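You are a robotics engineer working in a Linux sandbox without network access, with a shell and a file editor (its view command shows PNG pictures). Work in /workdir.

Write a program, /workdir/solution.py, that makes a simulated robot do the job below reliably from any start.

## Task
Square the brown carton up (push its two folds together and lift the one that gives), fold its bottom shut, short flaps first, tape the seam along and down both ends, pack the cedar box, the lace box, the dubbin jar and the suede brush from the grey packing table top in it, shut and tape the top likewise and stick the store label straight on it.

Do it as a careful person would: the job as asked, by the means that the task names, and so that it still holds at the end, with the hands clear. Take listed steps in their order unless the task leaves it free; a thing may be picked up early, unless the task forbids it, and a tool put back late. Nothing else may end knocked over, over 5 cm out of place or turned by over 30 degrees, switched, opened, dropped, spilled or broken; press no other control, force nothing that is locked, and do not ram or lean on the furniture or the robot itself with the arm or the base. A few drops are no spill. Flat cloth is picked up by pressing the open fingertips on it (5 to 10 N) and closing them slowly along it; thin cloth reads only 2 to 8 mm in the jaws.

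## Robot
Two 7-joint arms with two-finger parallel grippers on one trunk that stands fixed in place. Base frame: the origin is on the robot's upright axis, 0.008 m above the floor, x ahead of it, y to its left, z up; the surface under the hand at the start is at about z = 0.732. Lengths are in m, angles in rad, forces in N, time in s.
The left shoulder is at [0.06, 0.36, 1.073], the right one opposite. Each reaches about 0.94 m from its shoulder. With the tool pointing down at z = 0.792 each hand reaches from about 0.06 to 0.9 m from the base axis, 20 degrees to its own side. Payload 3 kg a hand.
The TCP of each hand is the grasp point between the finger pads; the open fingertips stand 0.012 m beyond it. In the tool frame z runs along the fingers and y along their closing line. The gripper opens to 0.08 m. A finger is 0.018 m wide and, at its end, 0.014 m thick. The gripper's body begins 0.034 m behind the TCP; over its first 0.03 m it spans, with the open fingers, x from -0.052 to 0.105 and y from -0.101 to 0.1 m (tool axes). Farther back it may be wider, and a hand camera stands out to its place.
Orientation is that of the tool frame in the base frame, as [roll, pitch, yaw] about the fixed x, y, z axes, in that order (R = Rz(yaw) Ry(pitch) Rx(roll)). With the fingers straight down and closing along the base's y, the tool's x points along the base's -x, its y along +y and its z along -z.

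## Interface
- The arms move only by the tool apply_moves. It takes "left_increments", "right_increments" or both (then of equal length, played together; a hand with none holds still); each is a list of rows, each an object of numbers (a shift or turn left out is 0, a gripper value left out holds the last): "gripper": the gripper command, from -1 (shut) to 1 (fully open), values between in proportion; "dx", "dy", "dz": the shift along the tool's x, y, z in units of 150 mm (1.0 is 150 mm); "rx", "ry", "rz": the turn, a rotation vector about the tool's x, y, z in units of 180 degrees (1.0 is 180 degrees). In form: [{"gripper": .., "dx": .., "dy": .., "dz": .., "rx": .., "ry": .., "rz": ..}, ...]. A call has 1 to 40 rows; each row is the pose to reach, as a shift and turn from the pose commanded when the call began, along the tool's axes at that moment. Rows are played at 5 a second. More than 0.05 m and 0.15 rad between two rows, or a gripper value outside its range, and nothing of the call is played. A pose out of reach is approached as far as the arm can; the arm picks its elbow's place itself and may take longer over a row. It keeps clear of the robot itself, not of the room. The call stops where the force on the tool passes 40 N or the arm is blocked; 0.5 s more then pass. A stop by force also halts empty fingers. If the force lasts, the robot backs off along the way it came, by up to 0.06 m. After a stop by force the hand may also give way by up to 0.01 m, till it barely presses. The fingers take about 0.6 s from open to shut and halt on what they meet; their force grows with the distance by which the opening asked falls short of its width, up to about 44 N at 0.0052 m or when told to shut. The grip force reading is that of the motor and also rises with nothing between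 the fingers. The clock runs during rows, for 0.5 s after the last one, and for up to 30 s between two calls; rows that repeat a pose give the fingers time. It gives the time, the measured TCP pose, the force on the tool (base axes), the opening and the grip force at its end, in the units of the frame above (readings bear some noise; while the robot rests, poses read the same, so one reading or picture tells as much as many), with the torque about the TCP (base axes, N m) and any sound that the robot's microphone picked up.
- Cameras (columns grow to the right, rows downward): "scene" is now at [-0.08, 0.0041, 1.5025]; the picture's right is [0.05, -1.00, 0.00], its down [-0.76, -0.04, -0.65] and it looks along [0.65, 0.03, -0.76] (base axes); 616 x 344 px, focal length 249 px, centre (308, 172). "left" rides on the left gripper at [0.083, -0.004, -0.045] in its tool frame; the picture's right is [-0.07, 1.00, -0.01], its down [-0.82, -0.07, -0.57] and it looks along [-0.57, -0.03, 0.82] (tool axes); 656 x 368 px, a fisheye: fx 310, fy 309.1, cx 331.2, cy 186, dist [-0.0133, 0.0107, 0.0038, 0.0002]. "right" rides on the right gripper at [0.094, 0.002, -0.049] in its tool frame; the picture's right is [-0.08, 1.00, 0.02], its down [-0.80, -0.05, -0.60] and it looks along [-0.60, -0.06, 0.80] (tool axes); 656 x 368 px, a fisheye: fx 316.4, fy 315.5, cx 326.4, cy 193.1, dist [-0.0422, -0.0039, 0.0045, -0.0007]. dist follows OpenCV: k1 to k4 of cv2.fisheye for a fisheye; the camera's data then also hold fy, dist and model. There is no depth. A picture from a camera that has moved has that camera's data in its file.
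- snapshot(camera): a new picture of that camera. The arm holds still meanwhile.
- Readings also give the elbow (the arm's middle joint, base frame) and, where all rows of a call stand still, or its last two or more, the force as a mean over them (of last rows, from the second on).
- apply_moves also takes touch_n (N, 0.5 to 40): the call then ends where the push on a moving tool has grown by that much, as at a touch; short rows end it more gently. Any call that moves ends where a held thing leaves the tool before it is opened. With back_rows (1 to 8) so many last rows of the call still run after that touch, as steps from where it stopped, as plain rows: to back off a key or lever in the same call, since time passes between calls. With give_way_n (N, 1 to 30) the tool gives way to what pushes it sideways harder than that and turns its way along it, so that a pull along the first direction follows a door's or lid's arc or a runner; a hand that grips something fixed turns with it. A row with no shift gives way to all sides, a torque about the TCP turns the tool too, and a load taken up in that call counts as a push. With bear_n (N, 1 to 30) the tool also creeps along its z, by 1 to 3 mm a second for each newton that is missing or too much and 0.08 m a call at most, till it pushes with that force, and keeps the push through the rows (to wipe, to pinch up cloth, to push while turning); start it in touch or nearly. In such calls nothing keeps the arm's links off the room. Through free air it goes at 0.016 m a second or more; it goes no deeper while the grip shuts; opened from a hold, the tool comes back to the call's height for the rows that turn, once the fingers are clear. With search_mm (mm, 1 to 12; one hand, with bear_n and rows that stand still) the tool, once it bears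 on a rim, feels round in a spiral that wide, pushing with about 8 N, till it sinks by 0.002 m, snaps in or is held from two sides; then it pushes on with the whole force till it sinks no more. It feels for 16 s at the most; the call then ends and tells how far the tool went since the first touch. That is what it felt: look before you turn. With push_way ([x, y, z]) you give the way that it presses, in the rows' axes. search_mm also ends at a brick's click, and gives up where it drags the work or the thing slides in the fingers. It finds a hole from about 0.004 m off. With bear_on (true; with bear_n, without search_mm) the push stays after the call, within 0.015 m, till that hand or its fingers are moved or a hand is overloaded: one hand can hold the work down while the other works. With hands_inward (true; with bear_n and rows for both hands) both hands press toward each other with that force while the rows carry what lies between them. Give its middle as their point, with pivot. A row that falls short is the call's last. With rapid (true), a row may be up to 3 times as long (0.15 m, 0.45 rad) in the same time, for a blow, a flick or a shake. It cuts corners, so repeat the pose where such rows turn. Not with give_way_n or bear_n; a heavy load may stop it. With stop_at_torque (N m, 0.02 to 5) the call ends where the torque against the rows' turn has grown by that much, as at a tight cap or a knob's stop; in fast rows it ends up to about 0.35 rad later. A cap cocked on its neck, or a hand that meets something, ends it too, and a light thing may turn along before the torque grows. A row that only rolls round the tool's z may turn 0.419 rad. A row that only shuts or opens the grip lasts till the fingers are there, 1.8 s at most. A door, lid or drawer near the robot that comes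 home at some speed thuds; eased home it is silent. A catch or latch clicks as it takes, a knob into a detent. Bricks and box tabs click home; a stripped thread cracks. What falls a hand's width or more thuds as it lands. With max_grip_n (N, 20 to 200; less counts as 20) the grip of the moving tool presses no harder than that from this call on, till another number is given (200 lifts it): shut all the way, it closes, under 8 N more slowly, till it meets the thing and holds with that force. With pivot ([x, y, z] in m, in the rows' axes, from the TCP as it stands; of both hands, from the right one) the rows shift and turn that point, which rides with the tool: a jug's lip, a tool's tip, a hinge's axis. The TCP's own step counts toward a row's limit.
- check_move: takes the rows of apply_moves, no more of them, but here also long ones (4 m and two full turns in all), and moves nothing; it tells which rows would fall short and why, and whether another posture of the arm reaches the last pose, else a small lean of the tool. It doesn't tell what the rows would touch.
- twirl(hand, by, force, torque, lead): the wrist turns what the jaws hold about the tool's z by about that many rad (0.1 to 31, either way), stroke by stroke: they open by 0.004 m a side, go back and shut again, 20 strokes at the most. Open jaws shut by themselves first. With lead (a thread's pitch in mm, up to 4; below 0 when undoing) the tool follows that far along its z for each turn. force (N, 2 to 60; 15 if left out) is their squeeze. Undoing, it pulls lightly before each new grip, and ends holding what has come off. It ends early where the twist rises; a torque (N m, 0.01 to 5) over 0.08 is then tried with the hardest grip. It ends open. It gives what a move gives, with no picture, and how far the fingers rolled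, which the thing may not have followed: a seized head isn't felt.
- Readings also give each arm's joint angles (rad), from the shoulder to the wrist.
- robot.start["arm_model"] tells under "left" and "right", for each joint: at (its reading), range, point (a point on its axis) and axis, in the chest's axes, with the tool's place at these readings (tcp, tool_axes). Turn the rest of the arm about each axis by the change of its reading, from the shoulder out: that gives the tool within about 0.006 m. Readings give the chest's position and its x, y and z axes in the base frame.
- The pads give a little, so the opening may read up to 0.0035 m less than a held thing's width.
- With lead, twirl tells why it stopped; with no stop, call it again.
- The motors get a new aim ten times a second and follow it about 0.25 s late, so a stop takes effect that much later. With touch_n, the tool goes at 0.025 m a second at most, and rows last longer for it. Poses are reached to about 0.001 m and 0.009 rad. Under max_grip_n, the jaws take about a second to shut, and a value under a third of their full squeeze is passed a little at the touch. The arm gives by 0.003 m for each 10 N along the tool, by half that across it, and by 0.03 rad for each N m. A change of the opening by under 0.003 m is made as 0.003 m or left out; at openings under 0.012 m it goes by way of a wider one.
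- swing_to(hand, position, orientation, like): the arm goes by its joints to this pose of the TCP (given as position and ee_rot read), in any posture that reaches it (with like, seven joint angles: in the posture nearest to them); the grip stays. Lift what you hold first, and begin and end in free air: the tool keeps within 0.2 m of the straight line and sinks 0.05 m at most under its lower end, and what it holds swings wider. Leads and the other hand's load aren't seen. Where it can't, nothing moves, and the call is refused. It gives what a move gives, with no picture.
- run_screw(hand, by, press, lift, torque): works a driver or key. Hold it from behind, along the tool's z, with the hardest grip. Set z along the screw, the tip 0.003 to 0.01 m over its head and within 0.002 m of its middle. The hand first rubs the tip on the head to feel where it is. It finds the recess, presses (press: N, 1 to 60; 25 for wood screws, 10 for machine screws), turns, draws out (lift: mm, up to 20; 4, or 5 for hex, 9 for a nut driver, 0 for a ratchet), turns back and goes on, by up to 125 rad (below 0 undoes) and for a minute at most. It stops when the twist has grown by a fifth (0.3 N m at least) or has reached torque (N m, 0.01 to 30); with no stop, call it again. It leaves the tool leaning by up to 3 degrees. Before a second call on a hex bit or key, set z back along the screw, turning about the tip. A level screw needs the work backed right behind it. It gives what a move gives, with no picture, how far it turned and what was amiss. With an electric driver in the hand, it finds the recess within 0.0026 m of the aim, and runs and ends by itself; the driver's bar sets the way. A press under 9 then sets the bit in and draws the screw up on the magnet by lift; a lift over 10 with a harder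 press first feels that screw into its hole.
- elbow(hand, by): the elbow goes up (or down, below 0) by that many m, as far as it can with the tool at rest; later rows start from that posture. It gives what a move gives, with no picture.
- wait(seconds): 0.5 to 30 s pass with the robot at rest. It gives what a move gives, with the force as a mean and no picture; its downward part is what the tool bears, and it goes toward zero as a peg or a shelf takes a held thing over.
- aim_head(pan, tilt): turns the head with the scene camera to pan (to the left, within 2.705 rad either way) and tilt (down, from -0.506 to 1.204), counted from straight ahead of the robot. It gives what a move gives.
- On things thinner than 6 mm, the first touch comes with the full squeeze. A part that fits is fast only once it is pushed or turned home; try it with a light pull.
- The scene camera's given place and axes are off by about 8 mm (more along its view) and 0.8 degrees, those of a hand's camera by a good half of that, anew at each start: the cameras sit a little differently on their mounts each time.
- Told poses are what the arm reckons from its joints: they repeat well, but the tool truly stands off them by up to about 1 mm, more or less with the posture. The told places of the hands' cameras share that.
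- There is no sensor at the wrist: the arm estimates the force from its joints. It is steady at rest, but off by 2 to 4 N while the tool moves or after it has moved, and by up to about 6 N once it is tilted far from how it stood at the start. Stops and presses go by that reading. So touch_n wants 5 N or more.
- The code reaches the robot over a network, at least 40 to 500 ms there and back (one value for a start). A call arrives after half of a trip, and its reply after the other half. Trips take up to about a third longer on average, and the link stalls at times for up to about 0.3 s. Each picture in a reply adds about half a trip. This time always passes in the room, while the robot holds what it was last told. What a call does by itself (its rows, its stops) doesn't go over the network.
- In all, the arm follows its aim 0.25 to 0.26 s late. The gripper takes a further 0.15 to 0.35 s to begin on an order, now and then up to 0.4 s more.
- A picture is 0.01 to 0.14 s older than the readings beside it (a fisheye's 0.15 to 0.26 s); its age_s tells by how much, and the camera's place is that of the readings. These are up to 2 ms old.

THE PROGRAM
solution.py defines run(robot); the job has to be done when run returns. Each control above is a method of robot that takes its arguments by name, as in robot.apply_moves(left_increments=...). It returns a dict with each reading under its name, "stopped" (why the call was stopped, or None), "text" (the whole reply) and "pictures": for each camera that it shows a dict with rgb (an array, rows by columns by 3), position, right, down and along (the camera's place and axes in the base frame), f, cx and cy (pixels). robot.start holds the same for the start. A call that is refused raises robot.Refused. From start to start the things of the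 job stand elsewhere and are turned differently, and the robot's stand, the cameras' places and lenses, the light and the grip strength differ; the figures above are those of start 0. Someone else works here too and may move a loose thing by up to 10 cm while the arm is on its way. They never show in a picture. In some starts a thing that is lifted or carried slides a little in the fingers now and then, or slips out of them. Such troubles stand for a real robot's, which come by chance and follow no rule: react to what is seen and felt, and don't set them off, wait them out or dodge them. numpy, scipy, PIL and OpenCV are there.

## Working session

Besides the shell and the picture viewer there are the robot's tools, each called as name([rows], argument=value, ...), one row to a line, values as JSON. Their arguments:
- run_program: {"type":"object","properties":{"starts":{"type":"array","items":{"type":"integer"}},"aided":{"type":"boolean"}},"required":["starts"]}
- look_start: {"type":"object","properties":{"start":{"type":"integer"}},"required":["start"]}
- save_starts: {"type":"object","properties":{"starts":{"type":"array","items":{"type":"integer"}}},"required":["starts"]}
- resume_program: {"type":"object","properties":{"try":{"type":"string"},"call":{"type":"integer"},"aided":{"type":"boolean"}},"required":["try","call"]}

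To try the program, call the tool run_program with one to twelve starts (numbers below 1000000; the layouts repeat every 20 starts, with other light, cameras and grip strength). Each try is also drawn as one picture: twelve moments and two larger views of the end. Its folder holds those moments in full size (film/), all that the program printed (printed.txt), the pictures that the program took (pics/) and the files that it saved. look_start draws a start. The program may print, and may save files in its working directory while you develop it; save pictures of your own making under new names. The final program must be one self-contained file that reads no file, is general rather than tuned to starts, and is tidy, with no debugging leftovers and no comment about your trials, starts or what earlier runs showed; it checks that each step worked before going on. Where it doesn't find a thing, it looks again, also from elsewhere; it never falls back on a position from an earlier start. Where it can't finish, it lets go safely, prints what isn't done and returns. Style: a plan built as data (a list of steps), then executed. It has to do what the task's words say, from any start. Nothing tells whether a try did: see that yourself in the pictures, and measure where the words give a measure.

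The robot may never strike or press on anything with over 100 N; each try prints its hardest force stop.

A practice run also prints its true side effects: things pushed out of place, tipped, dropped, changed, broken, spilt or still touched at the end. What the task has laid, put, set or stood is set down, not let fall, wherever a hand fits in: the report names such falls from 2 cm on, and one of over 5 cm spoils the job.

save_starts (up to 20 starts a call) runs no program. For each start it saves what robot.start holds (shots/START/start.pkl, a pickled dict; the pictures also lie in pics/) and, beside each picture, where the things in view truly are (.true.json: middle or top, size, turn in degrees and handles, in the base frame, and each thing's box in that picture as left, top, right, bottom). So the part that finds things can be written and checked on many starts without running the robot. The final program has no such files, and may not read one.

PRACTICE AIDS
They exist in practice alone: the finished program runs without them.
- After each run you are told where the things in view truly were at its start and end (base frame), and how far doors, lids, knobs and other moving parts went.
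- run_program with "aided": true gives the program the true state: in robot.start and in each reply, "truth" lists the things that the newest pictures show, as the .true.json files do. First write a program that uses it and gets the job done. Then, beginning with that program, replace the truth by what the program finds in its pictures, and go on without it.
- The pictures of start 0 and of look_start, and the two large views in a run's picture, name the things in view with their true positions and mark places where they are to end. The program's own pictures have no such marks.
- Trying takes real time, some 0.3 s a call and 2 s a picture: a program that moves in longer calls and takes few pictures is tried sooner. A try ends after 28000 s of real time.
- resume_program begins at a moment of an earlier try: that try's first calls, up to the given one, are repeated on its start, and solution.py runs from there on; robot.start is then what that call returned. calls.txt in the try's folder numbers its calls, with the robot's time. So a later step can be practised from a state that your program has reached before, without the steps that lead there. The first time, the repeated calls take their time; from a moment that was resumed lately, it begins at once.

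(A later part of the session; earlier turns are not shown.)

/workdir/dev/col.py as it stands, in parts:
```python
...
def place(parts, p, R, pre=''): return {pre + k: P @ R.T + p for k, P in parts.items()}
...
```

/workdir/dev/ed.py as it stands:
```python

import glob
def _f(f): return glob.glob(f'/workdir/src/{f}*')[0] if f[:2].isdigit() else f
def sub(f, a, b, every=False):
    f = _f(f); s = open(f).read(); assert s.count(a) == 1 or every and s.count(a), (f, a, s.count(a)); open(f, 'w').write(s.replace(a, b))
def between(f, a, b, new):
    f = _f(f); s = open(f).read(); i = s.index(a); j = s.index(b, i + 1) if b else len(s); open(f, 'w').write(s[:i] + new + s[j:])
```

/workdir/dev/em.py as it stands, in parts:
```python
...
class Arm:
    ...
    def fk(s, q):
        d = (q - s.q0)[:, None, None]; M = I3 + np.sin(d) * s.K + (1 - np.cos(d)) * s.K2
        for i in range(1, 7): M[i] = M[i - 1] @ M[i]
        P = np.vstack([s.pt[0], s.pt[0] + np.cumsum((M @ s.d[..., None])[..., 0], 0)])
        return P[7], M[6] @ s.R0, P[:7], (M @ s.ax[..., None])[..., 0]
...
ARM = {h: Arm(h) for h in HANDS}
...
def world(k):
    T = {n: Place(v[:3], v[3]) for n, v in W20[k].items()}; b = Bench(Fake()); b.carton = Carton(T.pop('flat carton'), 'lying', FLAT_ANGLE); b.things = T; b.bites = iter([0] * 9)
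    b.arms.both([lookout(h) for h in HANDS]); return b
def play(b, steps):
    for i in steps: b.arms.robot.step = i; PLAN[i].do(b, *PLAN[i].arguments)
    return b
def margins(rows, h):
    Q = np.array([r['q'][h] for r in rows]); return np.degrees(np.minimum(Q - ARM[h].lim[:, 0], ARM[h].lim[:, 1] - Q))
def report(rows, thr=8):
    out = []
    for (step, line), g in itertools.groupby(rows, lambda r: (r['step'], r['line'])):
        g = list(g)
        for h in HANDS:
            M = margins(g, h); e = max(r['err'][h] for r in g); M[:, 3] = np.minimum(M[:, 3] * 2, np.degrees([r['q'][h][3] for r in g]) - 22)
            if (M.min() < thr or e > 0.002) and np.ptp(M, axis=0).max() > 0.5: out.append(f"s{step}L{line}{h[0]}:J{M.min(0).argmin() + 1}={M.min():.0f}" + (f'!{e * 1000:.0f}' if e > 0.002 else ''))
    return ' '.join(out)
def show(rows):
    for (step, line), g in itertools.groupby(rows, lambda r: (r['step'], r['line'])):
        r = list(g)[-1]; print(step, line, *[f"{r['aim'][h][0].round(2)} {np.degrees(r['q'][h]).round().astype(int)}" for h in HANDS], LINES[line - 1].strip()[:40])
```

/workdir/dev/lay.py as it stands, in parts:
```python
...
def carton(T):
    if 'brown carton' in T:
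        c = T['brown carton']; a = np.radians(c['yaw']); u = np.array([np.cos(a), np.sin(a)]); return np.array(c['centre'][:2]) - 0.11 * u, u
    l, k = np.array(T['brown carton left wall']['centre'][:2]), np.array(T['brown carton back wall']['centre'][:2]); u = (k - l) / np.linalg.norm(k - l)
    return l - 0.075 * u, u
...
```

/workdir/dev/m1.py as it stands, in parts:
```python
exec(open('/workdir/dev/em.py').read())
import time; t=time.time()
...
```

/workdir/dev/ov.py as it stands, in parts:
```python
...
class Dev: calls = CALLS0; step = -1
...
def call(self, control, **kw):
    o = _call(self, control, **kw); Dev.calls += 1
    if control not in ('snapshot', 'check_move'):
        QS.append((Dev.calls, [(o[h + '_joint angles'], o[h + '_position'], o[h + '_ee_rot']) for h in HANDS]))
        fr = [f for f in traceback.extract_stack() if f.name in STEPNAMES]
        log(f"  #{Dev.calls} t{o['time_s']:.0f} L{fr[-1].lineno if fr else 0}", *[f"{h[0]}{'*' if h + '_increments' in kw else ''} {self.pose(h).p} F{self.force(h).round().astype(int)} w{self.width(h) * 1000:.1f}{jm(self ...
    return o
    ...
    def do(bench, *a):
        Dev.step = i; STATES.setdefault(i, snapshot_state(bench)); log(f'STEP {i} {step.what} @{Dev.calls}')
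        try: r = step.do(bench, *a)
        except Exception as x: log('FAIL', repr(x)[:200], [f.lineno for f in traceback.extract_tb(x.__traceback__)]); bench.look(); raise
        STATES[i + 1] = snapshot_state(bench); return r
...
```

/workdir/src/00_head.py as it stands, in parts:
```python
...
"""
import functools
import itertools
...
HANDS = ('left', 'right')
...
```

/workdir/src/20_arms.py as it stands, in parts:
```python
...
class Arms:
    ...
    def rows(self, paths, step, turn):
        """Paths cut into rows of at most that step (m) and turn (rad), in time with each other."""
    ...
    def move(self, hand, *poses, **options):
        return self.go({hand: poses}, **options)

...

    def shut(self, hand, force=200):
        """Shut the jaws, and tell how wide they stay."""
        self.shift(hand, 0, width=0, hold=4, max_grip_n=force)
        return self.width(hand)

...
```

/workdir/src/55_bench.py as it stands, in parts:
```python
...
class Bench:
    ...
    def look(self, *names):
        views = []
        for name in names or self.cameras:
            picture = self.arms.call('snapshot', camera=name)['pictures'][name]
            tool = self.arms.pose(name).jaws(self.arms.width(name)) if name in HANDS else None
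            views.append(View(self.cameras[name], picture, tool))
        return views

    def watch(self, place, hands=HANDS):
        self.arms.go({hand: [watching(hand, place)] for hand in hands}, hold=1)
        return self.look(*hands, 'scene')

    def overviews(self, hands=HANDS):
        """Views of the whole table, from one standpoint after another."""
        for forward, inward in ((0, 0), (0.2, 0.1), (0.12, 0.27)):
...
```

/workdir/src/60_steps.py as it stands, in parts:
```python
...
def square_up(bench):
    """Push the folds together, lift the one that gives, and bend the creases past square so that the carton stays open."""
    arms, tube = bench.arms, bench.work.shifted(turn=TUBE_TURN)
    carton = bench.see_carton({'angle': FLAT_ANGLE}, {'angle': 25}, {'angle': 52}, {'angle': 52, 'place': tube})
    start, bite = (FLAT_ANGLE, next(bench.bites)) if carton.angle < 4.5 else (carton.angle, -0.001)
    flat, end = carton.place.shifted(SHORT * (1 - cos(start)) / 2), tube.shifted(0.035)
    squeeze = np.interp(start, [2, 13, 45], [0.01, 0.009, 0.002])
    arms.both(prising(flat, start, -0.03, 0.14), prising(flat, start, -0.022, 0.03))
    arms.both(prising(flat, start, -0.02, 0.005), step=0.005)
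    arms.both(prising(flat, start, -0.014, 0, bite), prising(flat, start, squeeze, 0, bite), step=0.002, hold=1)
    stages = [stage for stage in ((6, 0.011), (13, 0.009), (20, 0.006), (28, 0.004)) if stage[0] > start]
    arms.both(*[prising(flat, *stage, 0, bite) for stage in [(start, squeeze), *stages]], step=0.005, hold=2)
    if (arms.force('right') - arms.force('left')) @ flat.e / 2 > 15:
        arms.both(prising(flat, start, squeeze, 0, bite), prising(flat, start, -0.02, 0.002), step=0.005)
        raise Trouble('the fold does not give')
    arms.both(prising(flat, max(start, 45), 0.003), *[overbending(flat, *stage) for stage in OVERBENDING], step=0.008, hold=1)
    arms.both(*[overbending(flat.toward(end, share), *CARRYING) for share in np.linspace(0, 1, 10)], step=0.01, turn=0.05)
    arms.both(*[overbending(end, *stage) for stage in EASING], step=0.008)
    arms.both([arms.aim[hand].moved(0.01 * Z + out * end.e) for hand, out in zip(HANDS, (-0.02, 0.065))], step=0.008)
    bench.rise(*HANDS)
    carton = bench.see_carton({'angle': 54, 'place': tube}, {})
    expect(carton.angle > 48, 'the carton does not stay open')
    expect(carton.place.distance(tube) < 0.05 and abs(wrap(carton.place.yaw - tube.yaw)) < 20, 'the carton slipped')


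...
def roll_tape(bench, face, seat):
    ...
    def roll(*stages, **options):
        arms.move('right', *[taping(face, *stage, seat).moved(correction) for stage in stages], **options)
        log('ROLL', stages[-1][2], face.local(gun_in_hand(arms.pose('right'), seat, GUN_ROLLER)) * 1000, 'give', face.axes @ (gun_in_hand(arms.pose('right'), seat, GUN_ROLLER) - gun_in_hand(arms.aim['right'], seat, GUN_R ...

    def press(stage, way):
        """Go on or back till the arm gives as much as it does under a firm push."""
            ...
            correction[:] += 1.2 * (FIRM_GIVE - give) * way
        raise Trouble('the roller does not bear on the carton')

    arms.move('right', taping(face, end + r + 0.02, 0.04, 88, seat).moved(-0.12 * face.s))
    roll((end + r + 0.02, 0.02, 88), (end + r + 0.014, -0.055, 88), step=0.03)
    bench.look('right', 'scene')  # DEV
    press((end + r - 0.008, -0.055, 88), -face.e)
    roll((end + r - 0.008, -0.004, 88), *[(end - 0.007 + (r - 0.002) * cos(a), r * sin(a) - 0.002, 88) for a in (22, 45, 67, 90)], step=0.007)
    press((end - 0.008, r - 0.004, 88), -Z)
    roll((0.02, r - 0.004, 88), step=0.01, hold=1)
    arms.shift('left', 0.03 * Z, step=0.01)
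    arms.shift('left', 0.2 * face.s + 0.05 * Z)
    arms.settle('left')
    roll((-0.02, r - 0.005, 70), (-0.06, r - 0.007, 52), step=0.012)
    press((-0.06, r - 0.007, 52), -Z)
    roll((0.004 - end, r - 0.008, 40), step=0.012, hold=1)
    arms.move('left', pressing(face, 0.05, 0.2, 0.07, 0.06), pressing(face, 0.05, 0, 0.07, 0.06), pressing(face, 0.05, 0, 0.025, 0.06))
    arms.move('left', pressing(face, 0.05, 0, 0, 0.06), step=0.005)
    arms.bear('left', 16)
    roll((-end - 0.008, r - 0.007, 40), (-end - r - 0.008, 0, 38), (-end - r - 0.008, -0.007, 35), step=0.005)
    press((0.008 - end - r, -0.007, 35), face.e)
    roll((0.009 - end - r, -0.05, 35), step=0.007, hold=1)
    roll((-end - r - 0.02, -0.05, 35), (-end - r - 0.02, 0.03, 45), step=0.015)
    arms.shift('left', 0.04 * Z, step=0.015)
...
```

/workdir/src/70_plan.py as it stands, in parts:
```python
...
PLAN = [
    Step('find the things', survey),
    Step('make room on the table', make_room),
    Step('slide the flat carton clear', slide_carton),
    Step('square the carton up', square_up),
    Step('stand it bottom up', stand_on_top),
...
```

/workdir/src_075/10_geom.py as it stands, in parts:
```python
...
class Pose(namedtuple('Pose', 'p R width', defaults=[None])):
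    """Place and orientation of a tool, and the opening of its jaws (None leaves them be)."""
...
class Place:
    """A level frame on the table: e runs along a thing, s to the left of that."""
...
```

```bash
cd /workdir && cat > /tmp/e.py <<'E'
exec(open('/workdir/dev/ed.py').read())
sub('20', '''    def shut(self, hand''', '''    def straighten(self, hand):
        """The elbow wanders as an arm works: bring it back in line with the hand, which stays where it is."""
        q, aim = self.readings[hand + '_joint angles'], self.aim[hand]
        if abs(q[2]) > 0.25:
            with contextlib.suppress(self.robot.Refused):
                self.call('swing_to', hand=hand, position=aim.p.tolist(), like=[float(v) for v in (q[0] + q[2], 0, 0, *q[3:])],
                          orientation=Rotation.from_matrix(aim.R).as_euler('xyz').tolist())

    def shut(self, hand''')
sub('00', 'import functools', 'import contextlib\nimport functools')
sub('55', '''for hand in hands}, hold=1)
        return self.look(*hands, 'scene')''', '''for hand in hands}, hold=1)
        views = self.look(*hands, 'scene')
        for hand in hands:
            self.arms.straighten(hand)
        return views''')
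sub('60', '''    press((end - 0.008, r - 0.004, 88), -Z)
''', '')
sub('60', '''    roll((-0.02, r - 0.005, 70), (-0.06, r - 0.007, 52), step=0.012)
    press((-0.06, r - 0.007, 52), -Z)
    roll((0.004 - end, r - 0.008, 40), step=0.012, hold=1)''', '''    roll((-0.02, r - 0.005, 70), (-0.06, r - 0.007, 52), (0.004 - end, r - 0.008, 40), step=0.012, hold=1)''')
sub('60', "{'angle': 52}, {'angle': 52, 'place': tube}", "{'angle': 55}, {'angle': 66, 'place': tube}")
sub('60', "{'angle': 54, 'place': tube}", "{'angle': 66, 'place': tube}")
E
python3 /tmp/e.py; cat > dev/m2.py <<'E'
exec(open('/workdir/dev/em.py').read())
from multiprocessing import Pool
def one(k):
    b=play(world(k),range(1,20)); return k,b.work.values[[0,1,3]],b.squaring.values[[0,1,3]].round(2),report(b.arms.robot.rows)
L=set()
for r in Pool(2).imap(one,map(int,sys.argv[1:]) if sys.argv[1:] else range(20)): print(*r); L|=set(map(int,re.findall(r'L(\d+)',r[3])))
for l in sorted(L): print(l,LINES[l-1].strip()[:110])
E
time OMP_NUM_THREADS=1 python3 dev/m2.py
```

```text
0 [0.55 0.09 0.  ] [  0.55   0.11 -60.  ] s3L1387l:J3=1 s3L1388l:J3=4 s4L1401r:J6=0!158 s4L1403r:J2=0!95 s4L1405r:J2=0!96
1 [0.55 0.08 0.  ] [  0.53   0.08 -90.  ] s3L1387l:J6=0!21 s3L1388l:J6=0!145 s4L1397l:J6=0!143 s4L1401r:J6=0!180 s4L1403r:J6=0!175 s4L1405r:J2=0!98 s4L1409l:J6=0!146 s5L1414l:J6=0!143 s5L1415l:J5=0!141 s5L1416l:J5=0!48 s5L1417l:J5=0!81 s5L1418l:J5=0!145 s6L1423l:J6=0!143 s6L1435l:J6=0!146 s7L1454l:J6=0!143 s7L1461l:J6=0!134 s7L1463l:J6=0!104 s7L1465l:J6=0!134 s7L1468l:J6=0!127 s7L1469l:J6=0!84 s7L1470l:J6=0!74 s7L1471l:J6=0!90 s7L1473l:J6=0!145 s8L1541l:J6=0!143 s8L1542l:J5=0!135 s8L1544l:J5=0!58 s8L1545l:J5=0!38 s8L1523l:J5=0!48 s8L1524l:J5=0!48 s8L1527l:J6=0!122 s8L1528l:J6=0!98 s8L1534l:J6=0!104 s8L1536l:J6=0!145 s8L1551l:J6=0!145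 s8L1552l:J6=0!158 s9L1560l:J6=0!155 s9L1564l:J2=0!150 s9L1567l:J2=0!68 s9L1568l:J2=0!66 s9L1570l:J2=0!87 s9L1571l:J2=0!89 s9L1573l:J2=0!94 s9L1567l:J2=0!87 s9L1568l:J2=0!73 s9L1570l:J2=0!66 s9L1571l:J2=0!65 s9L1573l:J2=0!71 s9L1576l:J5=0!92 s9L1577l:J5=0!145 s10L1581l:J6=0!143 s10L1582l:J6=0!135 s10L1583l:J6=0!67 s10L1584l:J6=0!112 s10L1585l:J6=0!145 s11L1305l:J1=0!142 s11L1307l:J1=0!8 s11L1592l:J7=2 s13L1305l:J7=1 s13L1307l:J3=0!7 s13L1592l:J7=1 s14L1307l:J3=5 s14L1592l:J3=7
2 [0.5  0.09 0.  ] [   0.5     0.07 -110.  ] s1L1305l:J7=5 s1L1307l:J7=2 s1L1347l:J7=3 s1L1326l:J7=3 s1L1327l:J7=2 s1L1329l:J7=4 s3L1387l:J6=0!34 s3L1388l:J6=0!149 s4L1397l:J6=0!143 s4L1401r:J2=0!132 s4L1403r:J2=0!83 s4L1405r:J2=0!84 s4L1409l:J6=0!149 s5L1414l:J6=0!143 s5L1415l:J5=0!130 s5L1416l:J5=0!39 s5L1417l:J5=0!78 s5L1418l:J5=0!149 s6L1423l:J6=0!143 s6L1435l:J6=0!149 s7L1454l:J6=0!143 s7L1461l:J6=0!128 s7L1463l:J6=0!97 s7L1465l:J6=0!133 s7L1468l:J6=0!125 s7L1469l:J6=0!78 s7L1470l:J6=0!66 s7L1471l:J6=0!84 s7L1473l:J6=0!149 s8L1541l:J6=0!143 s8L1542l:J5=0!124 s8L1544l:J1=0!59 s8L1545l:J1=0!48 s8L1305r:J4=6 s8L1306r:J4=4 s8L1307r:J4=5 s8L1523l:J1=0!53 s8L1524l:J1=0!49 s8L1527l:J1=0!119 s8L1528l:J1=0!87 s8L1534l:J1=0!95 s8L1536l:J6=0!149 s8L1498r:J4=4 s8L1551l:J6=0!149 s8L1552l:J6=0!157 s9L1560l:J6=0!158 s9L1564l:J2=0!132 s9L1567l:J2=0!62 s9L1568l:J2=0!59 s9L1570l:J2=0!70 s9L1571l:J2=0!72 s9L1573l:J2=0!78 s9L1567l:J2=0!72 s9L1568l:J2=0!59 s9L1570l:J2=0!50 s9L1571l:J5=0!48 s9L1573l:J5=0!55 s9L1576l:J5=0!84 s9L1577l:J5=0!149 s10L1581l:J6=0!143 s10L1582l:J5=0!128 s10L1583l:J6=0!57 s10L1584l:J6=0!109 s10L1585l:J6=0!149 s11L1305l:J5=0!170 s11L1307l:J5=0!69 s11L1592l:J5=0!157 s11L1598l:J1=0!155 s11L1599l:J1=0!155 s11L1600l:J1=0!197 s11L1602l:J1=0!196 s11L1603l:J1=0!155 s11L1604l:J1=0!146 s12L1305l:J1=0!149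 s12L1307l:J1=0!84 s12L1592l:J1=0!155 s12L1598l:J1=0!152 s12L1599l:J1=0!146 s12L1600l:J1=0!149 s12L1602l:J1=0!148 s12L1603l:J1=0!146 s12L1604l:J1=0!131 s13L1305l:J1=0!153 s13L1307l:J3=0!41 s13L1592l:J3=0!153 s13L1598l:J1=0!148 s13L1599l:J1=0!129 s13L1600l:J1=0!177 s13L1602l:J1=0!178 s13L1603l:J1=0!135 s13L1604l:J1=0!120 s14L1305l:J1=0!140 s14L1307l:J6=1 s14L1592l:J6=0!140 s14L1598l:J1=0!131 s14L1599l:J1=0!111 s14L1600l:J1=0!109 s14L1602l:J1=0!112 s14L1603l:J1=0!116 s15L1445l:J1=0!149 s15L1446l:J6=0!171 s15L1447l:J6=0!146 s15L1448l:J6=0!156 s15L1449l:J6=0!151 s16L1454l:J6=0!143 s16L1461l:J1=0!126 s16L1463l:J1=0!71 s16L1465l:J1=0!99 s16L1468l:J6=0!100 s16L1469l:J6=0!69 s16L1470l:J6=0!42 s16L1471l:J6=0!67 s16L1473l:J6=0!149 s17L1541l:J6=0!143 s17L1542l:J5=0!122 s17L1544l:J5=0!21 s17L1545l:J5=0 s17L1305r:J4=6 s17L1306r:J4=4 s17L1307r:J4=5 s17L1523l:J5=0!10 s17L1524l:J5=0!7 s17L1527l:J5=0!90 s17L1528l:J6=0!64 s17L1534l:J6=0!70 s17L1536l:J6=0!149 s17L1498r:J4=4 s17L1551l:J6=0!149 s17L1552l:J6=0!135
3 [ 0.52  0.19 -3.  ] [   0.52    0.2  -100.  ] s4L1401r:J5=4 s4L1403r:J5=2 s4L1405r:J5=2
4 [0.57 0.03 0.  ] [  0.57   0.05 -70.  ] s3L1387l:J6=0!28 s3L1388l:J6=0!145 s4L1397l:J6=0!145 s4L1401r:J2=0!119 s4L1403r:J2=0!95 s4L1405r:J1=0!207 s4L1406r:J1=0!208 s4L1408r:J1=0!206 s4L1409l:J6=0!145 s4L1409r:J1=0!175 s5L1414l:J6=0!145 s5L1415l:J5=0!136 s5L1415r:J5=0!133 s5L1416l:J5=0!47 s5L1416r:J5=0!37 s5L1417l:J5=0!78 s5L1417r:J5=0!66 s5L1418l:J5=0!145 s5L1418r:J5=0!139 s6L1423l:J6=0!145 s6L1428r:J6=0!139 s6L1429r:J6=0!122 s6L1431r:J6=0!149 s6L1435l:J6=0!145 s7L1454l:J6=0!145 s7L1461l:J6=0!151 s7L1463l:J6=0!116 s7L1465l:J6=0!141 s7L1468l:J6=0!132 s7L1469l:J6=0!84 s7L1470l:J6=0!76 s7L1471l:J6=0!90 s7L1473l:J6=0!145 s8L1541l:J6=0!145 s8L1542l:J5=0!147 s8L1544l:J5=0!76 s8L1545l:J5=0!58 s8L1523l:J5=0!67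 s8L1524l:J5=0!63 s8L1527l:J5=0!125 s8L1528l:J6=0!110 s8L1534l:J6=0!115 s8L1536l:J6=0!145 s8L1551l:J6=0!145 s8L1552l:J6=0!164 s9L1560l:J6=0!161 s9L1564l:J2=0!141 s9L1567l:J2=0!56 s9L1568l:J2=0!56 s9L1570l:J2=0!80 s9L1571l:J2=0!84 s9L1573l:J2=0!87 s9L1567l:J2=0!80 s9L1568l:J2=0!65 s9L1570l:J2=0!57 s9L1571l:J2=0!60 s9L1573l:J2=0!64 s9L1576l:J2=0!81 s9L1577l:J5=0!145 s10L1581l:J6=0!145 s10L1582l:J6=0!148 s10L1583l:J6=0!78 s10L1584l:J6=0!118 s10L1585l:J6=0!145 s11L1305l:J6=0!145 s11L1307l:J7=7
5 [0.54 0.07 0.  ] [   0.54    0.02 -100.  ] s4L1401r:J6=0!150 s4L1403r:J2=0!99 s4L1405r:J2=0!100
6 [0.56 0.12 0.  ] [   0.56    0.07 -100.  ] s3L1387l:J6=0!32 s3L1388l:J6=0!153 s4L1397l:J6=0!150 s4L1401r:J2=0!116 s4L1403r:J2=0!90 s4L1405r:J2=0!90 s4L1409l:J6=0!154 s5L1414l:J6=0!150 s5L1415l:J5=0!150 s5L1416l:J5=0!62 s5L1417l:J5=0!96 s5L1418l:J5=0!153 s6L1423l:J6=0!150 s6L1435l:J6=0!154 s7L1454l:J6=0!150 s7L1461l:J6=0!143 s7L1463l:J6=0!106 s7L1465l:J6=0!138 s7L1468l:J6=0!133 s7L1469l:J6=0!97 s7L1470l:J6=0!87 s7L1471l:J6=0!103 s7L1473l:J6=0!153 s8L1541l:J6=0!150 s8L1542l:J5=0!140 s8L1544l:J5=0!56 s8L1545l:J5=0!34 s8L1523l:J5=0!45 s8L1524l:J5=0!50 s8L1527l:J6=0!129 s8L1528l:J6=0!101 s8L1534l:J6=0!107 s8L1536l:J6=0!153 s8L1551l:J6=0!153 s8L1552l:J6=0!159 s9L1560l:J6=0!158 s9L1564l:J2=0!160 s9L1567l:J2=0!86 s9L1568l:J2=0!79 s9L1570l:J2=0!99 s9L1571l:J2=0!101 s9L1573l:J2=0!107 s9L1567l:J2=0!101 s9L1568l:J2=0!88 s9L1570l:J2=0!80 s9L1571l:J2=0!79 s9L1573l:J2=0!85 s9L1576l:J5=0!109 s9L1577l:J5=0!153 s10L1581l:J6=0!150 s10L1582l:J6=0!143 s10L1583l:J6=0!75 s10L1584l:J6=0!119 s10L1585l:J6=0!153 s11L1305l:J5=0!152 s11L1307l:J5=0!85 s11L1592l:J5=0!136 s11L1598l:J5=0!152 s11L1599l:J6=0!122 s11L1600l:J6=0!183 s11L1602l:J6=0!188 s11L1603l:J6=0!143 s11L1604l:J6=0!136 s12L1305l:J5=0!169 s12L1307l:J5=0!120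 s12L1592l:J5=0!169 s12L1598l:J5=0!164 s12L1599l:J6=0!114 s12L1600l:J6=0!92 s12L1602l:J6=0!96 s12L1603l:J6=0!136 s12L1604l:J6=0!129 s13L1305l:J5=0!167 s13L1307l:J5=0!99 s13L1592l:J5=0!167 s13L1598l:J5=0!163 s13L1599l:J6=0!106 s13L1600l:J6=0!177 s13L1602l:J6=0!182 s13L1603l:J6=0!129 s13L1604l:J6=0!122 s14L1305l:J6=0!138 s14L1307l:J6=0!55 s14L1592l:J6=0!141 s14L1598l:J6=0!139 s14L1599l:J6=0!95 s14L1600l:J6=0!79 s14L1602l:J6=0!84 s14L1603l:J6=0!118 s15L1445l:J6=0!153 s15L1446l:J6=0!175 s15L1447l:J6=0!154 s15L1448l:J6=0!162 s15L1449l:J6=0!158 s16L1454l:J6=0!150 s16L1461l:J6=0!137 s16L1463l:J6=0!80 s16L1465l:J6=0!109 s16L1468l:J6=0!109 s16L1469l:J6=0!83 s16L1470l:J6=0!65 s16L1471l:J6=0!84 s16L1473l:J6=0!153 s17L1541l:J6=0!150 s17L1542l:J5=0!138 s17L1544l:J5=0!24 s17L1545l:J5=0!6 s17L1523l:J5=0!14 s17L1524l:J5=0!13 s17L1527l:J5=0!104 s17L1528l:J6=0!80 s17L1534l:J6=0!86 s17L1536l:J6=0!153 s17L1551l:J6=0!153 s17L1552l:J6=0!156 s18L1640l:J6=0!153 s18L1653l:J5=0!140 s18L1657l:J5=0!109 s18L1658l:J5=0!100 s18L1659l:J6=0!76 s18L1663l:J6=0!76 s18L1664l:J6=0!107 s18L1666l:J5=0!104 s19L1671l:J5=0!118 s19L1672l:J5=0!164
7 [0.56 0.06 0.  ] [   0.56    0.05 -100.  ] s4L1401r:J6=0!180 s4L1403r:J6=0!181 s4L1405r:J6=0!176
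8 [0.53 0.11 0.  ] [  0.59   0.14 -70.  ] s1L1307l:J7=2 s1L1347l:J7=5 s1L1326l:J7=0 s1L1327l:J7=0 s1L1329l:J7=3 s4L1401r:J2=0!107 s4L1403r:J2=0!85 s4L1405r:J2=0!86
9 [0.55 0.08 0.  ] [  0.55   0.04 -80.  ] s1L1326l:J4=6 s1L1329l:J4=3 s4L1401r:J6=0!179 s4L1403r:J2=0!173 s4L1405r:J2=0!99 s14L1305l:J4=5 s14L1592l:J4=5
10 [0.57 0.07 0.  ] [  0.57   0.07 -80.  ] s4L1401r:J6=0!181 s4L1403r:J6=0!179 s4L1405r:J6=0!174
11 [0.55 0.1  0.  ] [   0.45    0.09 -100.  ] s1L1329l:J4=7 s4L1401r:J6=0!162 s4L1403r:J2=0!127 s4L1405r:J2=0!94
12 [0.6  0.11 0.  ] [  0.6    0.08 -90.  ] s1L1327l:J7=7 s4L1401r:J6=0!163 s4L1403r:J2=0!148 s4L1405r:J2=0!97 s18L1650r:J5=2 s18L1652r:J5=2 s18L1656r:J5=5 s18L1661r:J5=4 s18L1662r:J5=3 s18L1664r:J5=0 s18L1665r:J5=7
13 [0.54 0.11 0.  ] [  0.62   0.11 -70.  ] s3L1387l:J6=0!32 s3L1388l:J6=0!154 s4L1397l:J6=0!153 s4L1401r:J2=0!134 s4L1403r:J2=0!88 s4L1405r:J2=0!88 s4L1409l:J6=0!154 s5L1414l:J6=0!153 s5L1415l:J5=0!141 s5L1416l:J5=0!56 s5L1417l:J5=0!92 s5L1418l:J5=0!154 s6L1423l:J6=0!153 s6L1435l:J6=0!154 s7L1454l:J6=0!153 s7L1461l:J6=0!130 s7L1463l:J1=0!105 s7L1465l:J1=0!138 s7L1468l:J6=0!132 s7L1469l:J6=0!92 s7L1470l:J6=0!81 s7L1471l:J6=0!98 s7L1473l:J6=0!154 s8L1541l:J6=0!153 s8L1542l:J5=0!127 s8L1544l:J1=0!62 s8L1545l:J1=0!50 s8L1523l:J1=0!56 s8L1524l:J1=0!52 s8L1527l:J6=0!127 s8L1528l:J1=0!98 s8L1534l:J1=0!105 s8L1536l:J6=0!154 s8L1551l:J6=0!154 s8L1552l:J6=0!160 s9L1560l:J6=0!160 s9L1564l:J2=0!141 s9L1567l:J2=0!78 s9L1568l:J2=0!72 s9L1570l:J2=0!89 s9L1571l:J2=0!91 s9L1573l:J2=0!97 s9L1567l:J2=0!90 s9L1568l:J2=0!77 s9L1570l:J2=0!69 s9L1571l:J2=0!69 s9L1573l:J5=0!75 s9L1576l:J5=0!101 s9L1577l:J5=0!154 s10L1581l:J6=0!153 s10L1582l:J6=0!130 s10L1583l:J6=0!70 s10L1584l:J6=0!117 s10L1585l:J6=0!154 s11L1305l:J6=0!153 s11L1307l:J1=0!13 s11L1592l:J1=0!125 s11L1598l:J1=0!158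 s11L1599l:J1=0!161 s11L1600l:J1=0!196 s11L1602l:J1=0!195 s11L1603l:J1=0!158 s11L1604l:J1=0!146 s12L1305l:J1=0!163 s12L1307l:J3=0!110 s12L1592l:J3=0!163 s12L1598l:J1=0!158 s12L1599l:J1=0!149 s12L1600l:J1=0!152 s12L1602l:J1=0!150 s12L1603l:J1=0!146 s12L1604l:J1=0!135 s13L1305l:J1=0!147 s13L1307l:J1=0!67 s13L1592l:J1=0!147 s13L1598l:J1=0!144 s13L1599l:J1=0!134 s13L1600l:J1=0!179 s13L1602l:J1=0!180 s13L1603l:J1=0!136 s13L1604l:J1=0!125 s14L1305l:J1=0!140 s14L1307l:J6=0!45 s14L1592l:J6=0!141 s14L1598l:J1=0!138 s14L1599l:J1=0!113 s14L1600l:J1=0!112 s14L1602l:J1=0!116 s14L1603l:J1=0!120 s15L1445l:J1=0!154 s15L1446l:J5=0!174 s15L1447l:J6=0!152 s15L1448l:J6=0!161 s15L1449l:J6=0!157 s16L1454l:J6=0!153 s16L1461l:J6=0!129 s16L1463l:J6=0!78 s16L1465l:J6=0!107 s16L1468l:J6=0!108 s16L1469l:J6=0!80 s16L1470l:J6=0!59 s16L1471l:J6=0!80 s16L1473l:J6=0!154 s17L1541l:J6=0!153 s17L1542l:J1=0!123 s17L1544l:J1=0!47 s17L1545l:J1=0!47 s17L1523l:J1=0!46 s17L1524l:J1=0!33 s17L1527l:J1=0!101 s17L1528l:J1=0!77 s17L1534l:J1=0!81 s17L1536l:J6=0!154 s17L1551l:J6=0!154 s17L1552l:J6=0!149 s18L1640l:J6=0!154 s18L1653l:J1=0!132 s18L1653l:J1=0!122 s18L1657l:J1=0!109 s18L1658l:J1=0!100 s18L1659l:J1=0!84 s18L1663l:J1=0!84 s18L1664l:J1=0!106 s18L1666l:J1=0!113 s19L1671l:J1=0!125 s19L1672l:J5=0!164
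14 [0.55 0.08 0.  ] [  0.55   0.08 -80.  ] s4L1401r:J6=0!167 s4L1403r:J2=0!135 s4L1405r:J2=0!98 s13L1305l:J7=3 s13L1592l:J7=3
15 [0.55 0.08 0.  ] [  0.57   0.07 -60.  ] s3L1387l:J6=0!28 s3L1388l:J6=0!148 s4L1397l:J6=0!145 s4L1401r:J6=0!175 s4L1403r:J2=0!166 s4L1405r:J2=0!99 s4L1409l:J6=0!150 s5L1414l:J6=0!145 s5L1415l:J5=0!143 s5L1416l:J5=0!50 s5L1417l:J5=0!84 s5L1418l:J5=0!148 s6L1423l:J6=0!145 s6L1435l:J6=0!150 s7L1454l:J6=0!145 s7L1461l:J6=0!140 s7L1463l:J6=0!107 s7L1465l:J6=0!137 s7L1468l:J6=0!130 s7L1469l:J6=0!87 s7L1470l:J6=0!77 s7L1471l:J6=0!92 s7L1473l:J6=0!148 s8L1541l:J6=0!145 s8L1542l:J5=0!137 s8L1544l:J5=0!62 s8L1545l:J5=0!41 s8L1523l:J5=0!51 s8L1524l:J5=0!52 s8L1527l:J6=0!125 s8L1528l:J6=0!101 s8L1534l:J6=0!107 s8L1536l:J6=0!148 s8L1551l:J6=0!148 s8L1552l:J6=0!160 s9L1560l:J6=0!158 s9L1564l:J2=0!155 s9L1567l:J2=0!68 s9L1568l:J2=0!65 s9L1570l:J2=0!85 s9L1571l:J2=0!87 s9L1573l:J2=0!92 s9L1567l:J2=0!86 s9L1568l:J2=0!72 s9L1570l:J2=0!64 s9L1571l:J2=0!64 s9L1573l:J2=0!70 s9L1576l:J5=0!92 s9L1577l:J5=0!148 s10L1581l:J6=0!145 s10L1582l:J6=0!139 s10L1583l:J6=0!70 s10L1584l:J6=0!115 s10L1585l:J6=0!148 s11L1305l:J6=0!141 s11L1307l:J7=0!40 s11L1592l:J6=0!116 s11L1598l:J6=0!158 s11L1599l:J6=0!129 s11L1600l:J6=0!185 s11L1602l:J6=0!190 s11L1603l:J6=0!149 s11L1604l:J6=0!142 s12L1305l:J5=0!154 s12L1307l:J5=0!80 s12L1592l:J5=0!154 s12L1598l:J5=0!151 s12L1599l:J6=0!120 s12L1600l:J6=0!99 s12L1602l:J6=0!103 s12L1603l:J6=0!141 s12L1604l:J6=0!134 s13L1305l:J6=0!143
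16 [0.55 0.08 0.  ] [   0.53    0.05 -100.  ] s4L1401r:J6=0!150 s4L1403r:J2=0!99 s4L1405r:J2=0!100
17 [0.5 0.1 0. ] [  0.48   0.15 -90.  ] s1L1347l:J4=6 s1L1347l:J4=6 s3L1387l:J6=0!27 s3L1388l:J6=0!148 s4L1397l:J6=0!135 s4L1401r:J2=0!106 s4L1403r:J2=0!80 s4L1405r:J2=0!81 s4L1409l:J6=0!148 s5L1414l:J6=0!135 s5L1415l:J5=0!131 s5L1416l:J5=0!40 s5L1417l:J5=0!79 s5L1418l:J5=0!148 s6L1423l:J6=0!135 s6L1435l:J6=0!148 s7L1454l:J6=0!135 s7L1461l:J6=0!128 s7L1463l:J6=0!94 s7L1465l:J6=0!130 s7L1468l:J6=0!123 s7L1469l:J6=0!78 s7L1470l:J6=0!66 s7L1471l:J6=0!84 s7L1473l:J6=0!148 s8L1541l:J6=0!135 s8L1542l:J5=0!124 s8L1544l:J1=0!54 s8L1545l:J1=0!43 s8L1523l:J1=0!48 s8L1524l:J1=0!45 s8L1527l:J1=0!118 s8L1528l:J1=0!85 s8L1534l:J1=0!93 s8L1536l:J6=0!148 s8L1551l:J6=0!148 s8L1552l:J6=0!155 s9L1560l:J6=0!157 s9L1564l:J2=0!133 s9L1567l:J2=0!66 s9L1568l:J2=0!63 s9L1570l:J2=0!74 s9L1571l:J2=0!76 s9L1573l:J2=0!82 s9L1567l:J2=0!76 s9L1568l:J2=0!63 s9L1570l:J2=0!55 s9L1571l:J5=0!52 s9L1573l:J5=0!59 s9L1576l:J5=0!88 s9L1577l:J5=0!148 s10L1581l:J6=0!135 s10L1582l:J5=0!129 s10L1583l:J6=0!55 s10L1584l:J6=0!107 s10L1585l:J6=0!148 s11L1305l:J5=0!165 s11L1307l:J5=1 s11L1592l:J5=0!139 s11L1598l:J3=0!140 s11L1599l:J3=0!108 s11L1600l:J3=0!201 s11L1602l:J3=0!201 s11L1603l:J3=0!130 s11L1604l:J3=0!122 s12L1305l:J1=0!133 s12L1307l:J1=0!79 s12L1592l:J1=0!134 s12L1598l:J1=0!131 s12L1599l:J3=0!102 s12L1600l:J3=0!87 s12L1602l:J3=0!89 s12L1603l:J3=0!121 s12L1604l:J3=0!117 s13L1305l:J3=0!135 s13L1307l:J3=0!113 s13L1592l:J3=0!134 s13L1598l:J3=0!131 s13L1599l:J3=0!99 s13L1600l:J3=0!215 s13L1602l:J3=0!214 s13L1603l:J3=0!115 s13L1604l:J3=0!117 s14L1305l:J3=0!129 s14L1307l:J6=0!12 s14L1592l:J6=0!129 s14L1598l:J6=0!125 s14L1599l:J6=0!82 s14L1600l:J6=0!65 s14L1602l:J6=0!70 s14L1603l:J6=0!109 s15L1445l:J6=0!148 s15L1446l:J6=0!169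 s15L1447l:J6=0!144 s15L1448l:J6=0!154 s15L1449l:J6=0!149 s16L1454l:J6=0!135 s16L1461l:J6=0!126 s16L1463l:J6=0!64 s16L1465l:J6=0!97 s16L1468l:J6=0!97 s16L1469l:J6=0!66 s16L1470l:J6=0!42 s16L1471l:J6=0!65 s16L1473l:J6=0!148 s17L1541l:J6=0!135 s17L1542l:J5=0!123 s17L1544l:J5=0!16 s17L1545l:J5=1 s17L1523l:J5=0!5 s17L1524l:J5=0!2 s17L1527l:J5=0!89 s17L1528l:J6=0!62 s17L1534l:J6=0!68 s17L1536l:J6=0!148 s17L1551l:J6=0!148 s17L1552l:J6=0!137 s18L1640l:J6=0!148 s18L1653l:J5=0!125 s18L1653l:J5=0!107 s18L1657l:J5=0!103 s18L1658l:J5=0!93 s18L1659l:J6=0!58 s18L1663l:J6=0!58 s18L1664l:J6=0!95 s18L1666l:J5=0!94 s19L1671l:J5=0!113 s19L1672l:J5=0!164
18 [ 0.51  0.29 -3.  ] [   0.51    0.3  -100.  ] s1L1305l:J7=3 s1L1307l:J7=0 s1L1347l:J7=1 s1L1326l:J7=0 s1L1327l:J7=0 s1L1329l:J7=2 s4L1405r:J4=6!21 s4L1406r:J4=-12!26 s4L1408r:J4=-12!34 s4L1409r:J4=8 s8L1530r:J5=6 s8L1531r:J5=7 s8L1533r:J5=6 s18L1650r:J2=0!9 s18L1652r:J2=0!37 s18L1656r:J2=0!53 s18L1661r:J2=0!50 s18L1662r:J2=0!34 s18L1664r:J2=0!7 s18L1665r:J1=1
19 [0.52 0.06 0.  ] [   0.48    0.04 -100.  ] s3L1387l:J6=0!17 s3L1388l:J6=0!139 s4L1397l:J6=0!139 s4L1401r:J2=0!151 s4L1403r:J2=0!96 s4L1405r:J2=0!97 s4L1409l:J6=0!139 s5L1414l:J6=0!139 s5L1415l:J5=0!125 s5L1416l:J5=0!33 s5L1417l:J5=0!69 s5L1418l:J5=0!139 s6L1423l:J6=0!139 s6L1435l:J6=0!139 s7L1454l:J6=0!139 s7L1461l:J1=0!125 s7L1463l:J1=0!98 s7L1465l:J1=0!128 s7L1468l:J6=0!120 s7L1469l:J6=0!71 s7L1470l:J6=0!61 s7L1471l:J6=0!77 s7L1473l:J6=0!139 s8L1541l:J6=0!139 s8L1542l:J1=0!115 s8L1544l:J1=0!71 s8L1545l:J1=0!66 s8L1546l:J1=0!66 s8L1523l:J1=0!67 s8L1524l:J1=0!55 s8L1527l:J1=0!114 s8L1528l:J1=0!95 s8L1534l:J1=0!98 s8L1536l:J1=0!139 s8L1551l:J6=0!139 s8L1552l:J6=0!155 s9L1560l:J6=0!153 s9L1564l:J2=0!126 s9L1567l:J2=0!57 s9L1568l:J2=0!56 s9L1570l:J2=0!72 s9L1571l:J2=0!75 s9L1573l:J2=0!79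 s9L1567l:J2=0!73 s9L1568l:J2=0!59 s9L1570l:J2=0!51 s9L1571l:J2=0!49 s9L1573l:J2=0!54 s9L1576l:J5=0!76 s9L1577l:J5=0!139 s10L1581l:J6=0!139 s10L1582l:J6=0!115 s10L1583l:J6=0!57 s10L1584l:J6=0!104 s10L1585l:J6=0!139 s11L1305l:J1=0!150 s11L1307l:J1=0!151 s11L1592l:J1=0!147 s11L1598l:J1=0!173 s11L1599l:J1=0!183 s11L1600l:J1=0!212 s11L1602l:J1=0!212 s11L1603l:J1=0!178 s11L1604l:J1=0!151 s12L1305l:J1=0!130 s12L1592l:J7=7
1305 pose = hold(bench.hover(hand, name, hold, heights))
1306 arms.move(hand, pose.moved(0.035 * Z))
1307 if not arms.move(hand, pose, step=0.005, touch_n=12):
1326 arms.move(hand, within_reach(hand, pose.moved(height * Z).jaws(0)), pose.moved(0.015 * Z).jaws(0), step=0.03)
1327 arms.move(hand, pose.jaws(0), step=0.002, touch_n=9)
1329 bench.rise(hand)
1347 arms.shift('left', 0.065 * Z, step=0.025)
1387 bench.rise(*HANDS)
1388 carton = bench.see_carton({'angle': 66, 'place': tube}, {})
1397 carton = bench.see_carton({}, standing)
1401 arms.move('right', upending(tube, height, 45, 0.1, width=0.04).moved(-0.08 * tube.s),
1403 arms.move('right', pinch, step=0.012)
1405 arms.move('right', *[upending(tube.toward(stand, angle / 90), height, angle, 0.012) for angle in range(0, 91, 
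1406 arms.move('right', upending(stand, height, 90, 0), step=0.003, hold=1)
1408 arms.shift('right', 0.07 * Z)
1409 expect(bench.see_carton(standing, {}).stance == 'on flaps', 'the carton does not stand')
1414 arms, rim = bench.arms, bench.see_carton({}, creased).rim
1415 arms.both(on_bottom_short_flaps(rim, 0, 0.04, 0.08), on_bottom_short_flaps(rim, 0, 0.015))
1416 arms.both(*[on_bottom_short_flaps(rim, angle) for angle in (*range(0, 120, 15), 119, 119, *range(105, 29, -15)
1417 arms.both(on_bottom_short_flaps(rim, 0, 0.02), on_bottom_short_flaps(rim, 0, 0.04, 0.08))
1418 expect(min(bench.see_carton(creased, {}).flaps[1::2]) > 45, 'a short flap springs back too far')
1423 arms, start = bench.arms, bench.see_carton({}, {'place': bench.work}).place
1428 arms.move('right', pinch(start, 0.08, 0.04), pinch(start, 0.04, 0.04))
1429 arms.move('right', pinch(start, 0, 0.04), step=0.012)
1431 arms.move('right', *[pinch(start.toward(bench.work, share), 0.015, 0) for share in np.linspace(0, 1, 8)], step
1435 expect_at_work_place(bench, bench.see_carton({'place': bench.work}))
1445 arms, rim = bench.arms, bench.see_carton({}, creased).rim
1446 arms.both(on_top_short_flaps(rim, 0, 0.02, 0.1), on_top_short_flaps(rim, 0, 0.018))
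1447 arms.both(*[on_top_short_flaps(rim, angle) for angle in (0, 10, 20, *range(30, 120, 15), 119, 119, 90, 65, 45)
1448 arms.both(on_top_short_flaps(rim, 45, up=0.1))
1449 expect(min(bench.see_carton(creased, {}).flaps[1::2]) > 45, 'a short flap springs back too far')
1454 arms, carton = bench.arms, bench.see_carton({}, {'flaps': HALF_SHUT})
1461 arms.both((holding_short_flaps(rim, 0.12), on_flap_at('right', angles[0], 0.06 if empty else 0.14)),
1463 arms.move('left', holding_short_flaps(rim, 0), step=0.01, hold=1)
1465 arms.move('left', holding_short_flaps(rim, 0.115), holding_short_flaps(rim, 0.13).moved(0.08 * rim.s), step=0.
1468 arms.move('left', on_flap_at('left', angles[0], 0.05 if empty else 0.12), on_flap_at('left', angles[0], 0.015 
1469 arms.move('left', *[on_flap_at('left', angle) for angle in (*angles[1:], 60, 75, 90)], on_flap_at('left', 90, 
1470 arms.both(*[[on_flap_at(hand, angle) for hand in HANDS] for angle in (75, 60, 45, 30, 15)], step=0.012)
1471 arms.both([on_flap_at(hand, 0, 0.03) for hand in HANDS])
1473 expect(min(bench.see_carton({'flaps': HALF_SHUT}, {}).flaps[::2]) > 25, 'a long flap springs back too far')
1498 bench.rise('right')
1523 arms.shift('left', 0.03 * Z, step=0.01)
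1524 arms.shift('left', 0.2 * face.s + 0.05 * Z)
1527 arms.move('left', pressing(face, 0.05, 0.2, 0.07, 0.06), pressing(face, 0.05, 0, 0.07, 0.06), pressing(face, 0
1528 arms.move('left', pressing(face, 0.05, 0, 0, 0.06), step=0.005)
1530 roll((-end - 0.008, r - 0.007, 40), (-end - r - 0.008, 0, 38), (-end - r - 0.008, -0.007, 35), step=0.005)
1531 press((0.008 - end - r, -0.007, 35), face.e)
1533 roll((-end - r - 0.02, -0.05, 35), (-end - r - 0.02, 0.03, 45), step=0.015)
1534 arms.shift('left', 0.04 * Z, step=0.015)
1536 arms.move('left', watching('left', bench.carton.place))
1541 arms, face = bench.arms, bench.see_carton({'flaps': HALF_SHUT}, {'flaps': SHUT}).face
1542 arms.both((holding_long_flaps(face, 0.1, JAW_LIMIT), lookout('right', 0.12, 0.1)))
1544 arms.move('left', *[holding_long_flaps(face, up, width) for up, width in ((0.02, 0.08), (0.014, 0.065), (0.01,
1545 arms.move('left', holding_long_flaps(face, -0.003, 0.035), step=0.003)
1546 arms.bear('left', 14)
1551 face = bench.see_carton({'flaps': SHUT}, {'flaps': HALF_SHUT}).face
1552 arms.both([within_reach(hand, Pose(face(0.11 * side, 0.09 * side, 0.1), pointing(-Z, side * (face.e + 0.6 * fa
1560 carton = bench.see_carton({}, {'stance': 'on end', 'flaps': SHUT})
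1564 arms.both(clamping(carton.place, start, below, -0.04, 0.12))
1567 arms.both(clamping(place, start, below, -0.015, lifts[0]), step=0.03)
1568 arms.both(clamping(place, start, below, squeeze, lifts[0]), step=0.003, hold=1)
1570 arms.both(*path, step=0.02, turn=0.1, hold=1)
1571 arms.both(clamping(bench.work, start + 90, below, squeeze, lifts[1]), step=0.003, hold=2)
1573 arms.both(clamping(bench.work, start + 90, below, -0.015, lifts[1]), step=0.005)
1576 arms.both(clamping(bench.work, 180, below, -0.025, 0.02), clamping(bench.work, 180, below, -0.08, 0.18))
1577 expect(bench.see_carton({}, {'stance': 'on end', 'flaps': SHUT}).stance == 'upright', 'the carton is not uprig
1581 arms, rim = bench.arms, bench.see_carton({}, {'flaps': SPREAD}).rim
1582 arms.both(spreading(rim, 0, 0.16), spreading(rim, 0, 0.1))
1583 arms.both(*[spreading(rim, angle) for angle in (*range(0, 106, 15), *range(105, 29, -15))], step=0.012)
1584 bench.rise(*HANDS)
1585 expect(max(bench.see_carton({'flaps': SPREAD}, {}).flaps[::2]) < -40, 'a long flap does not stay out of the wa
1592 bench.rise('left')
1598 arms.move('left', inside(0, 0.25 - up), inside(0, 0.16 - up))
1599 arms.move('left', inside(0, 0.015), step=0.012)
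1600 arms.move('left', *[inside(share, 0.015 * (1 - share ** 2)) for share in (0.25, 0.5, 0.75, 1)], step=0.005, tu
1602 arms.move('left', inside(1, 0.025), inside(0.66, 0.03), inside(0.33, 0.03), inside(0, 0.03), step=0.01, turn=0
1603 arms.move('left', inside(0, 0.22 - up), step=0.02)
1604 arms.move('left', Pose(place(0, -0.03, 0.24), pointing(-Z, place.s), JAW_LIMIT), hold=1)
1640 arms, face = bench.arms, bench.see_carton().face
1650 lay(0.11, 0, 0.1, step=0.03, turn=0.12)
1652 lay(0.03, 0, dip=-8, step=0.015, hold=2)
1653 label = see_label(bench, spot.shifted(z=0.03))
1656 lay(0.018, 0, step=0.004)
1657 arms.shift('left', 0.14 * spot.s)
1658 arms.move('left', pressing(spot, 0.032 * side, 0.116, 0.1), *dab(0.032, 0.025))
1659 arms.move('left', *dab(0.032, -0.004), step=0.004, hold=2)
1661 lay(0.018, 0.014, 0.03, step=0.004)
1662 lay(0.08, 0.014, 0.1)
1663 arms.move('left', *dab(0.032, 0.02), *[pose for e in (0.01, -0.012, -0.034) for pose in dab(e, 0.02, -0.004, -
1664 bench.rise(*HANDS)
1665 arms.move('right', lookout('right'))
1666 label = see_label(bench, spot)
1671 bench.rise(*HANDS)
1672 bench.arms.both([lookout(hand) for hand in HANDS])
real	0m36.581s
user	1m8.705s
sys	0m0.136s
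```

```bash
cd /workdir
cat > /tmp/e.py <<'E'
exec(open('/workdir/dev/ed.py').read())
f='/workdir/dev/em.py'
between(f,'def play(b, steps)','def margins','''def play(b, steps):
    f = b.arms.robot
    for i in steps:
        f.step = i; n = len(f.rows); PLAN[i].do(b, *PLAN[i].arguments)
        for h in HANDS:
            if max([r['err'][h] for r in f.rows[n:]] + [0]) > 0.01:
                aim, m = b.arms.aim[h], len(f.rows); f.q[h] = ARM[h].q0.copy(); f.aim[h] = ARM[h].fk(f.q[h])[:2]; b.arms.aim[h] = Pose(*f.aim[h]); b.arms.move(h, aim); del f.rows[m:]
    return b
''')
between(f,'def report(','def show(','''def report(rows, thr=8):
    out = {}
    for (step, line), g in itertools.groupby(rows, lambda r: (r['step'], r['line'])):
        g = list(g)
        for h in HANDS:
            M = margins(g, h); e = max(r['err'][h] for r in g); M[:, 3] = np.minimum(M[:, 3] * 2, np.degrees([r['q'][h][3] for r in g]) - 22); m = max(M.min(), 0) - (e > 0.002)
            if m < min(thr, out.get((step, h), [99])[0]) and np.ptp(M, axis=0).max() > 0.5: out[step, h] = (m, f"s{step}L{line}{h[0]}:J{M.min(0).argmin() + 1}={M.min():.0f}" + (f'!{e * 1000:.0f}' if e > 0.002 else ''))
    return ' '.join(v[1] for v in out.values())[:200]
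def worst(rows, h):
    M = margins(rows, h); M[:, 3] = np.minimum(M[:, 3] * 2, np.degrees([r['q'][h][3] for r in rows]) - 22)
    return '  X  ' if max(r['err'][h] for r in rows) > 0.002 else f'J{M.min(0).argmin() + 1}={M.min():2.0f}'
''')
E
python3 /tmp/e.py; cat > dev/m3.py <<'E'
exec(open('/workdir/dev/em.py').read())
P=[(.55,.08),(.5,.09),(.52,.05),(.57,.03),(.6,.11),(.52,.19),(.51,.27)]
for TUBE_TURN in (-60,-70,-80,-90,-100):
    out=[]
    for p in P:
        b=world(1); z=b.carton.place.origin[2]; b.work=Place([*p,z],0); b.carton=b.carton._replace(place=Place([*p,z],-90)); play(b,[3,4]); R=b.arms.robot.rows
        R3,R4=([r for r in R if r['step']==i] for i in (3,4))
        out.append(f"{worst(R3,'left')} {worst(R3,'right')} {worst(R4,'right')} {min(r['P']['right'][6][0] for r in R4):.2f}")
    print(TUBE_TURN,' | '.join(out))
E
OMP_NUM_THREADS=1 python3 dev/m3.py; grep -h -B1 -m1 '^FAIL' runs/075_start1*/log.txt | grep -i 'body\|trunk\|itself' | cut -c1-400
```

```text
-60 J4=32 J6=49   X   0.32 | J4=17 J6=44   X   0.27 | J4=27 J6=46   X   0.28 | J6=28 J6=50   X   0.33 | J6=37 J6=54 J5= 0 0.37 | J4=20 J6=48 J5=13 0.29 | J4=23 J6=53   X   0.28
-70 J6=40 J6=49 J5= 7 0.30 | J4=27 J6=44 J2= 0 0.25 | J4=35 J6=46   X   0.27 | J6=38 J6=50   X   0.32 | J6=44 J6=54 J5=15 0.35 | J4=34 J6=48 J5=29 0.27 | J4=37 J6=53   X   0.26
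-80 J6=45 J6=49 J5=26 0.29 | J4=40 J6=44 J5=28 0.24 | J6=43 J6=46   X   0.26 | J6=45 J6=50 J3= 7 0.31 | J6=50 J6=54 J4=29 0.34 | J6=46 J6=48 J4=33 0.26 | J6=48 J6=53   X   0.25
-90 J6=47 J6=49 J5=42 0.28 | J6=42 J6=44 J5=45 0.23 | J6=44 J6=46 J5=37 0.25 | J6=49 J6=50 J5=34 0.30 | J6=53 J6=54 J4=29 0.33 | J6=46 J6=48 J4=33 0.25 | J6=48 J6=53   X   0.24
-100 J6=47 J6=49 J7=54 0.29 | J6=42 J6=44 J7=53 0.24 | J6=44 J6=46 J7=52 0.26 | J6=49 J6=50 J5=50 0.31 | J6=53 J6=54 J4=29 0.34 | J6=46 J6=48 J4=33 0.26 | J6=48 J6=53   X   0.25
  #100 t181 L1340 l [0.476 0.246 1.061] F[-1  0  1] w80.0 r* [0.374 0.02  0.868] F[ 1 -2  2] w3.1 J2:0.10  right hand out of reach, approached as far as the arm can: row 3 (row 3: the arm would meet the robot's body; short by 0.013 m and 0.052 rad)
```

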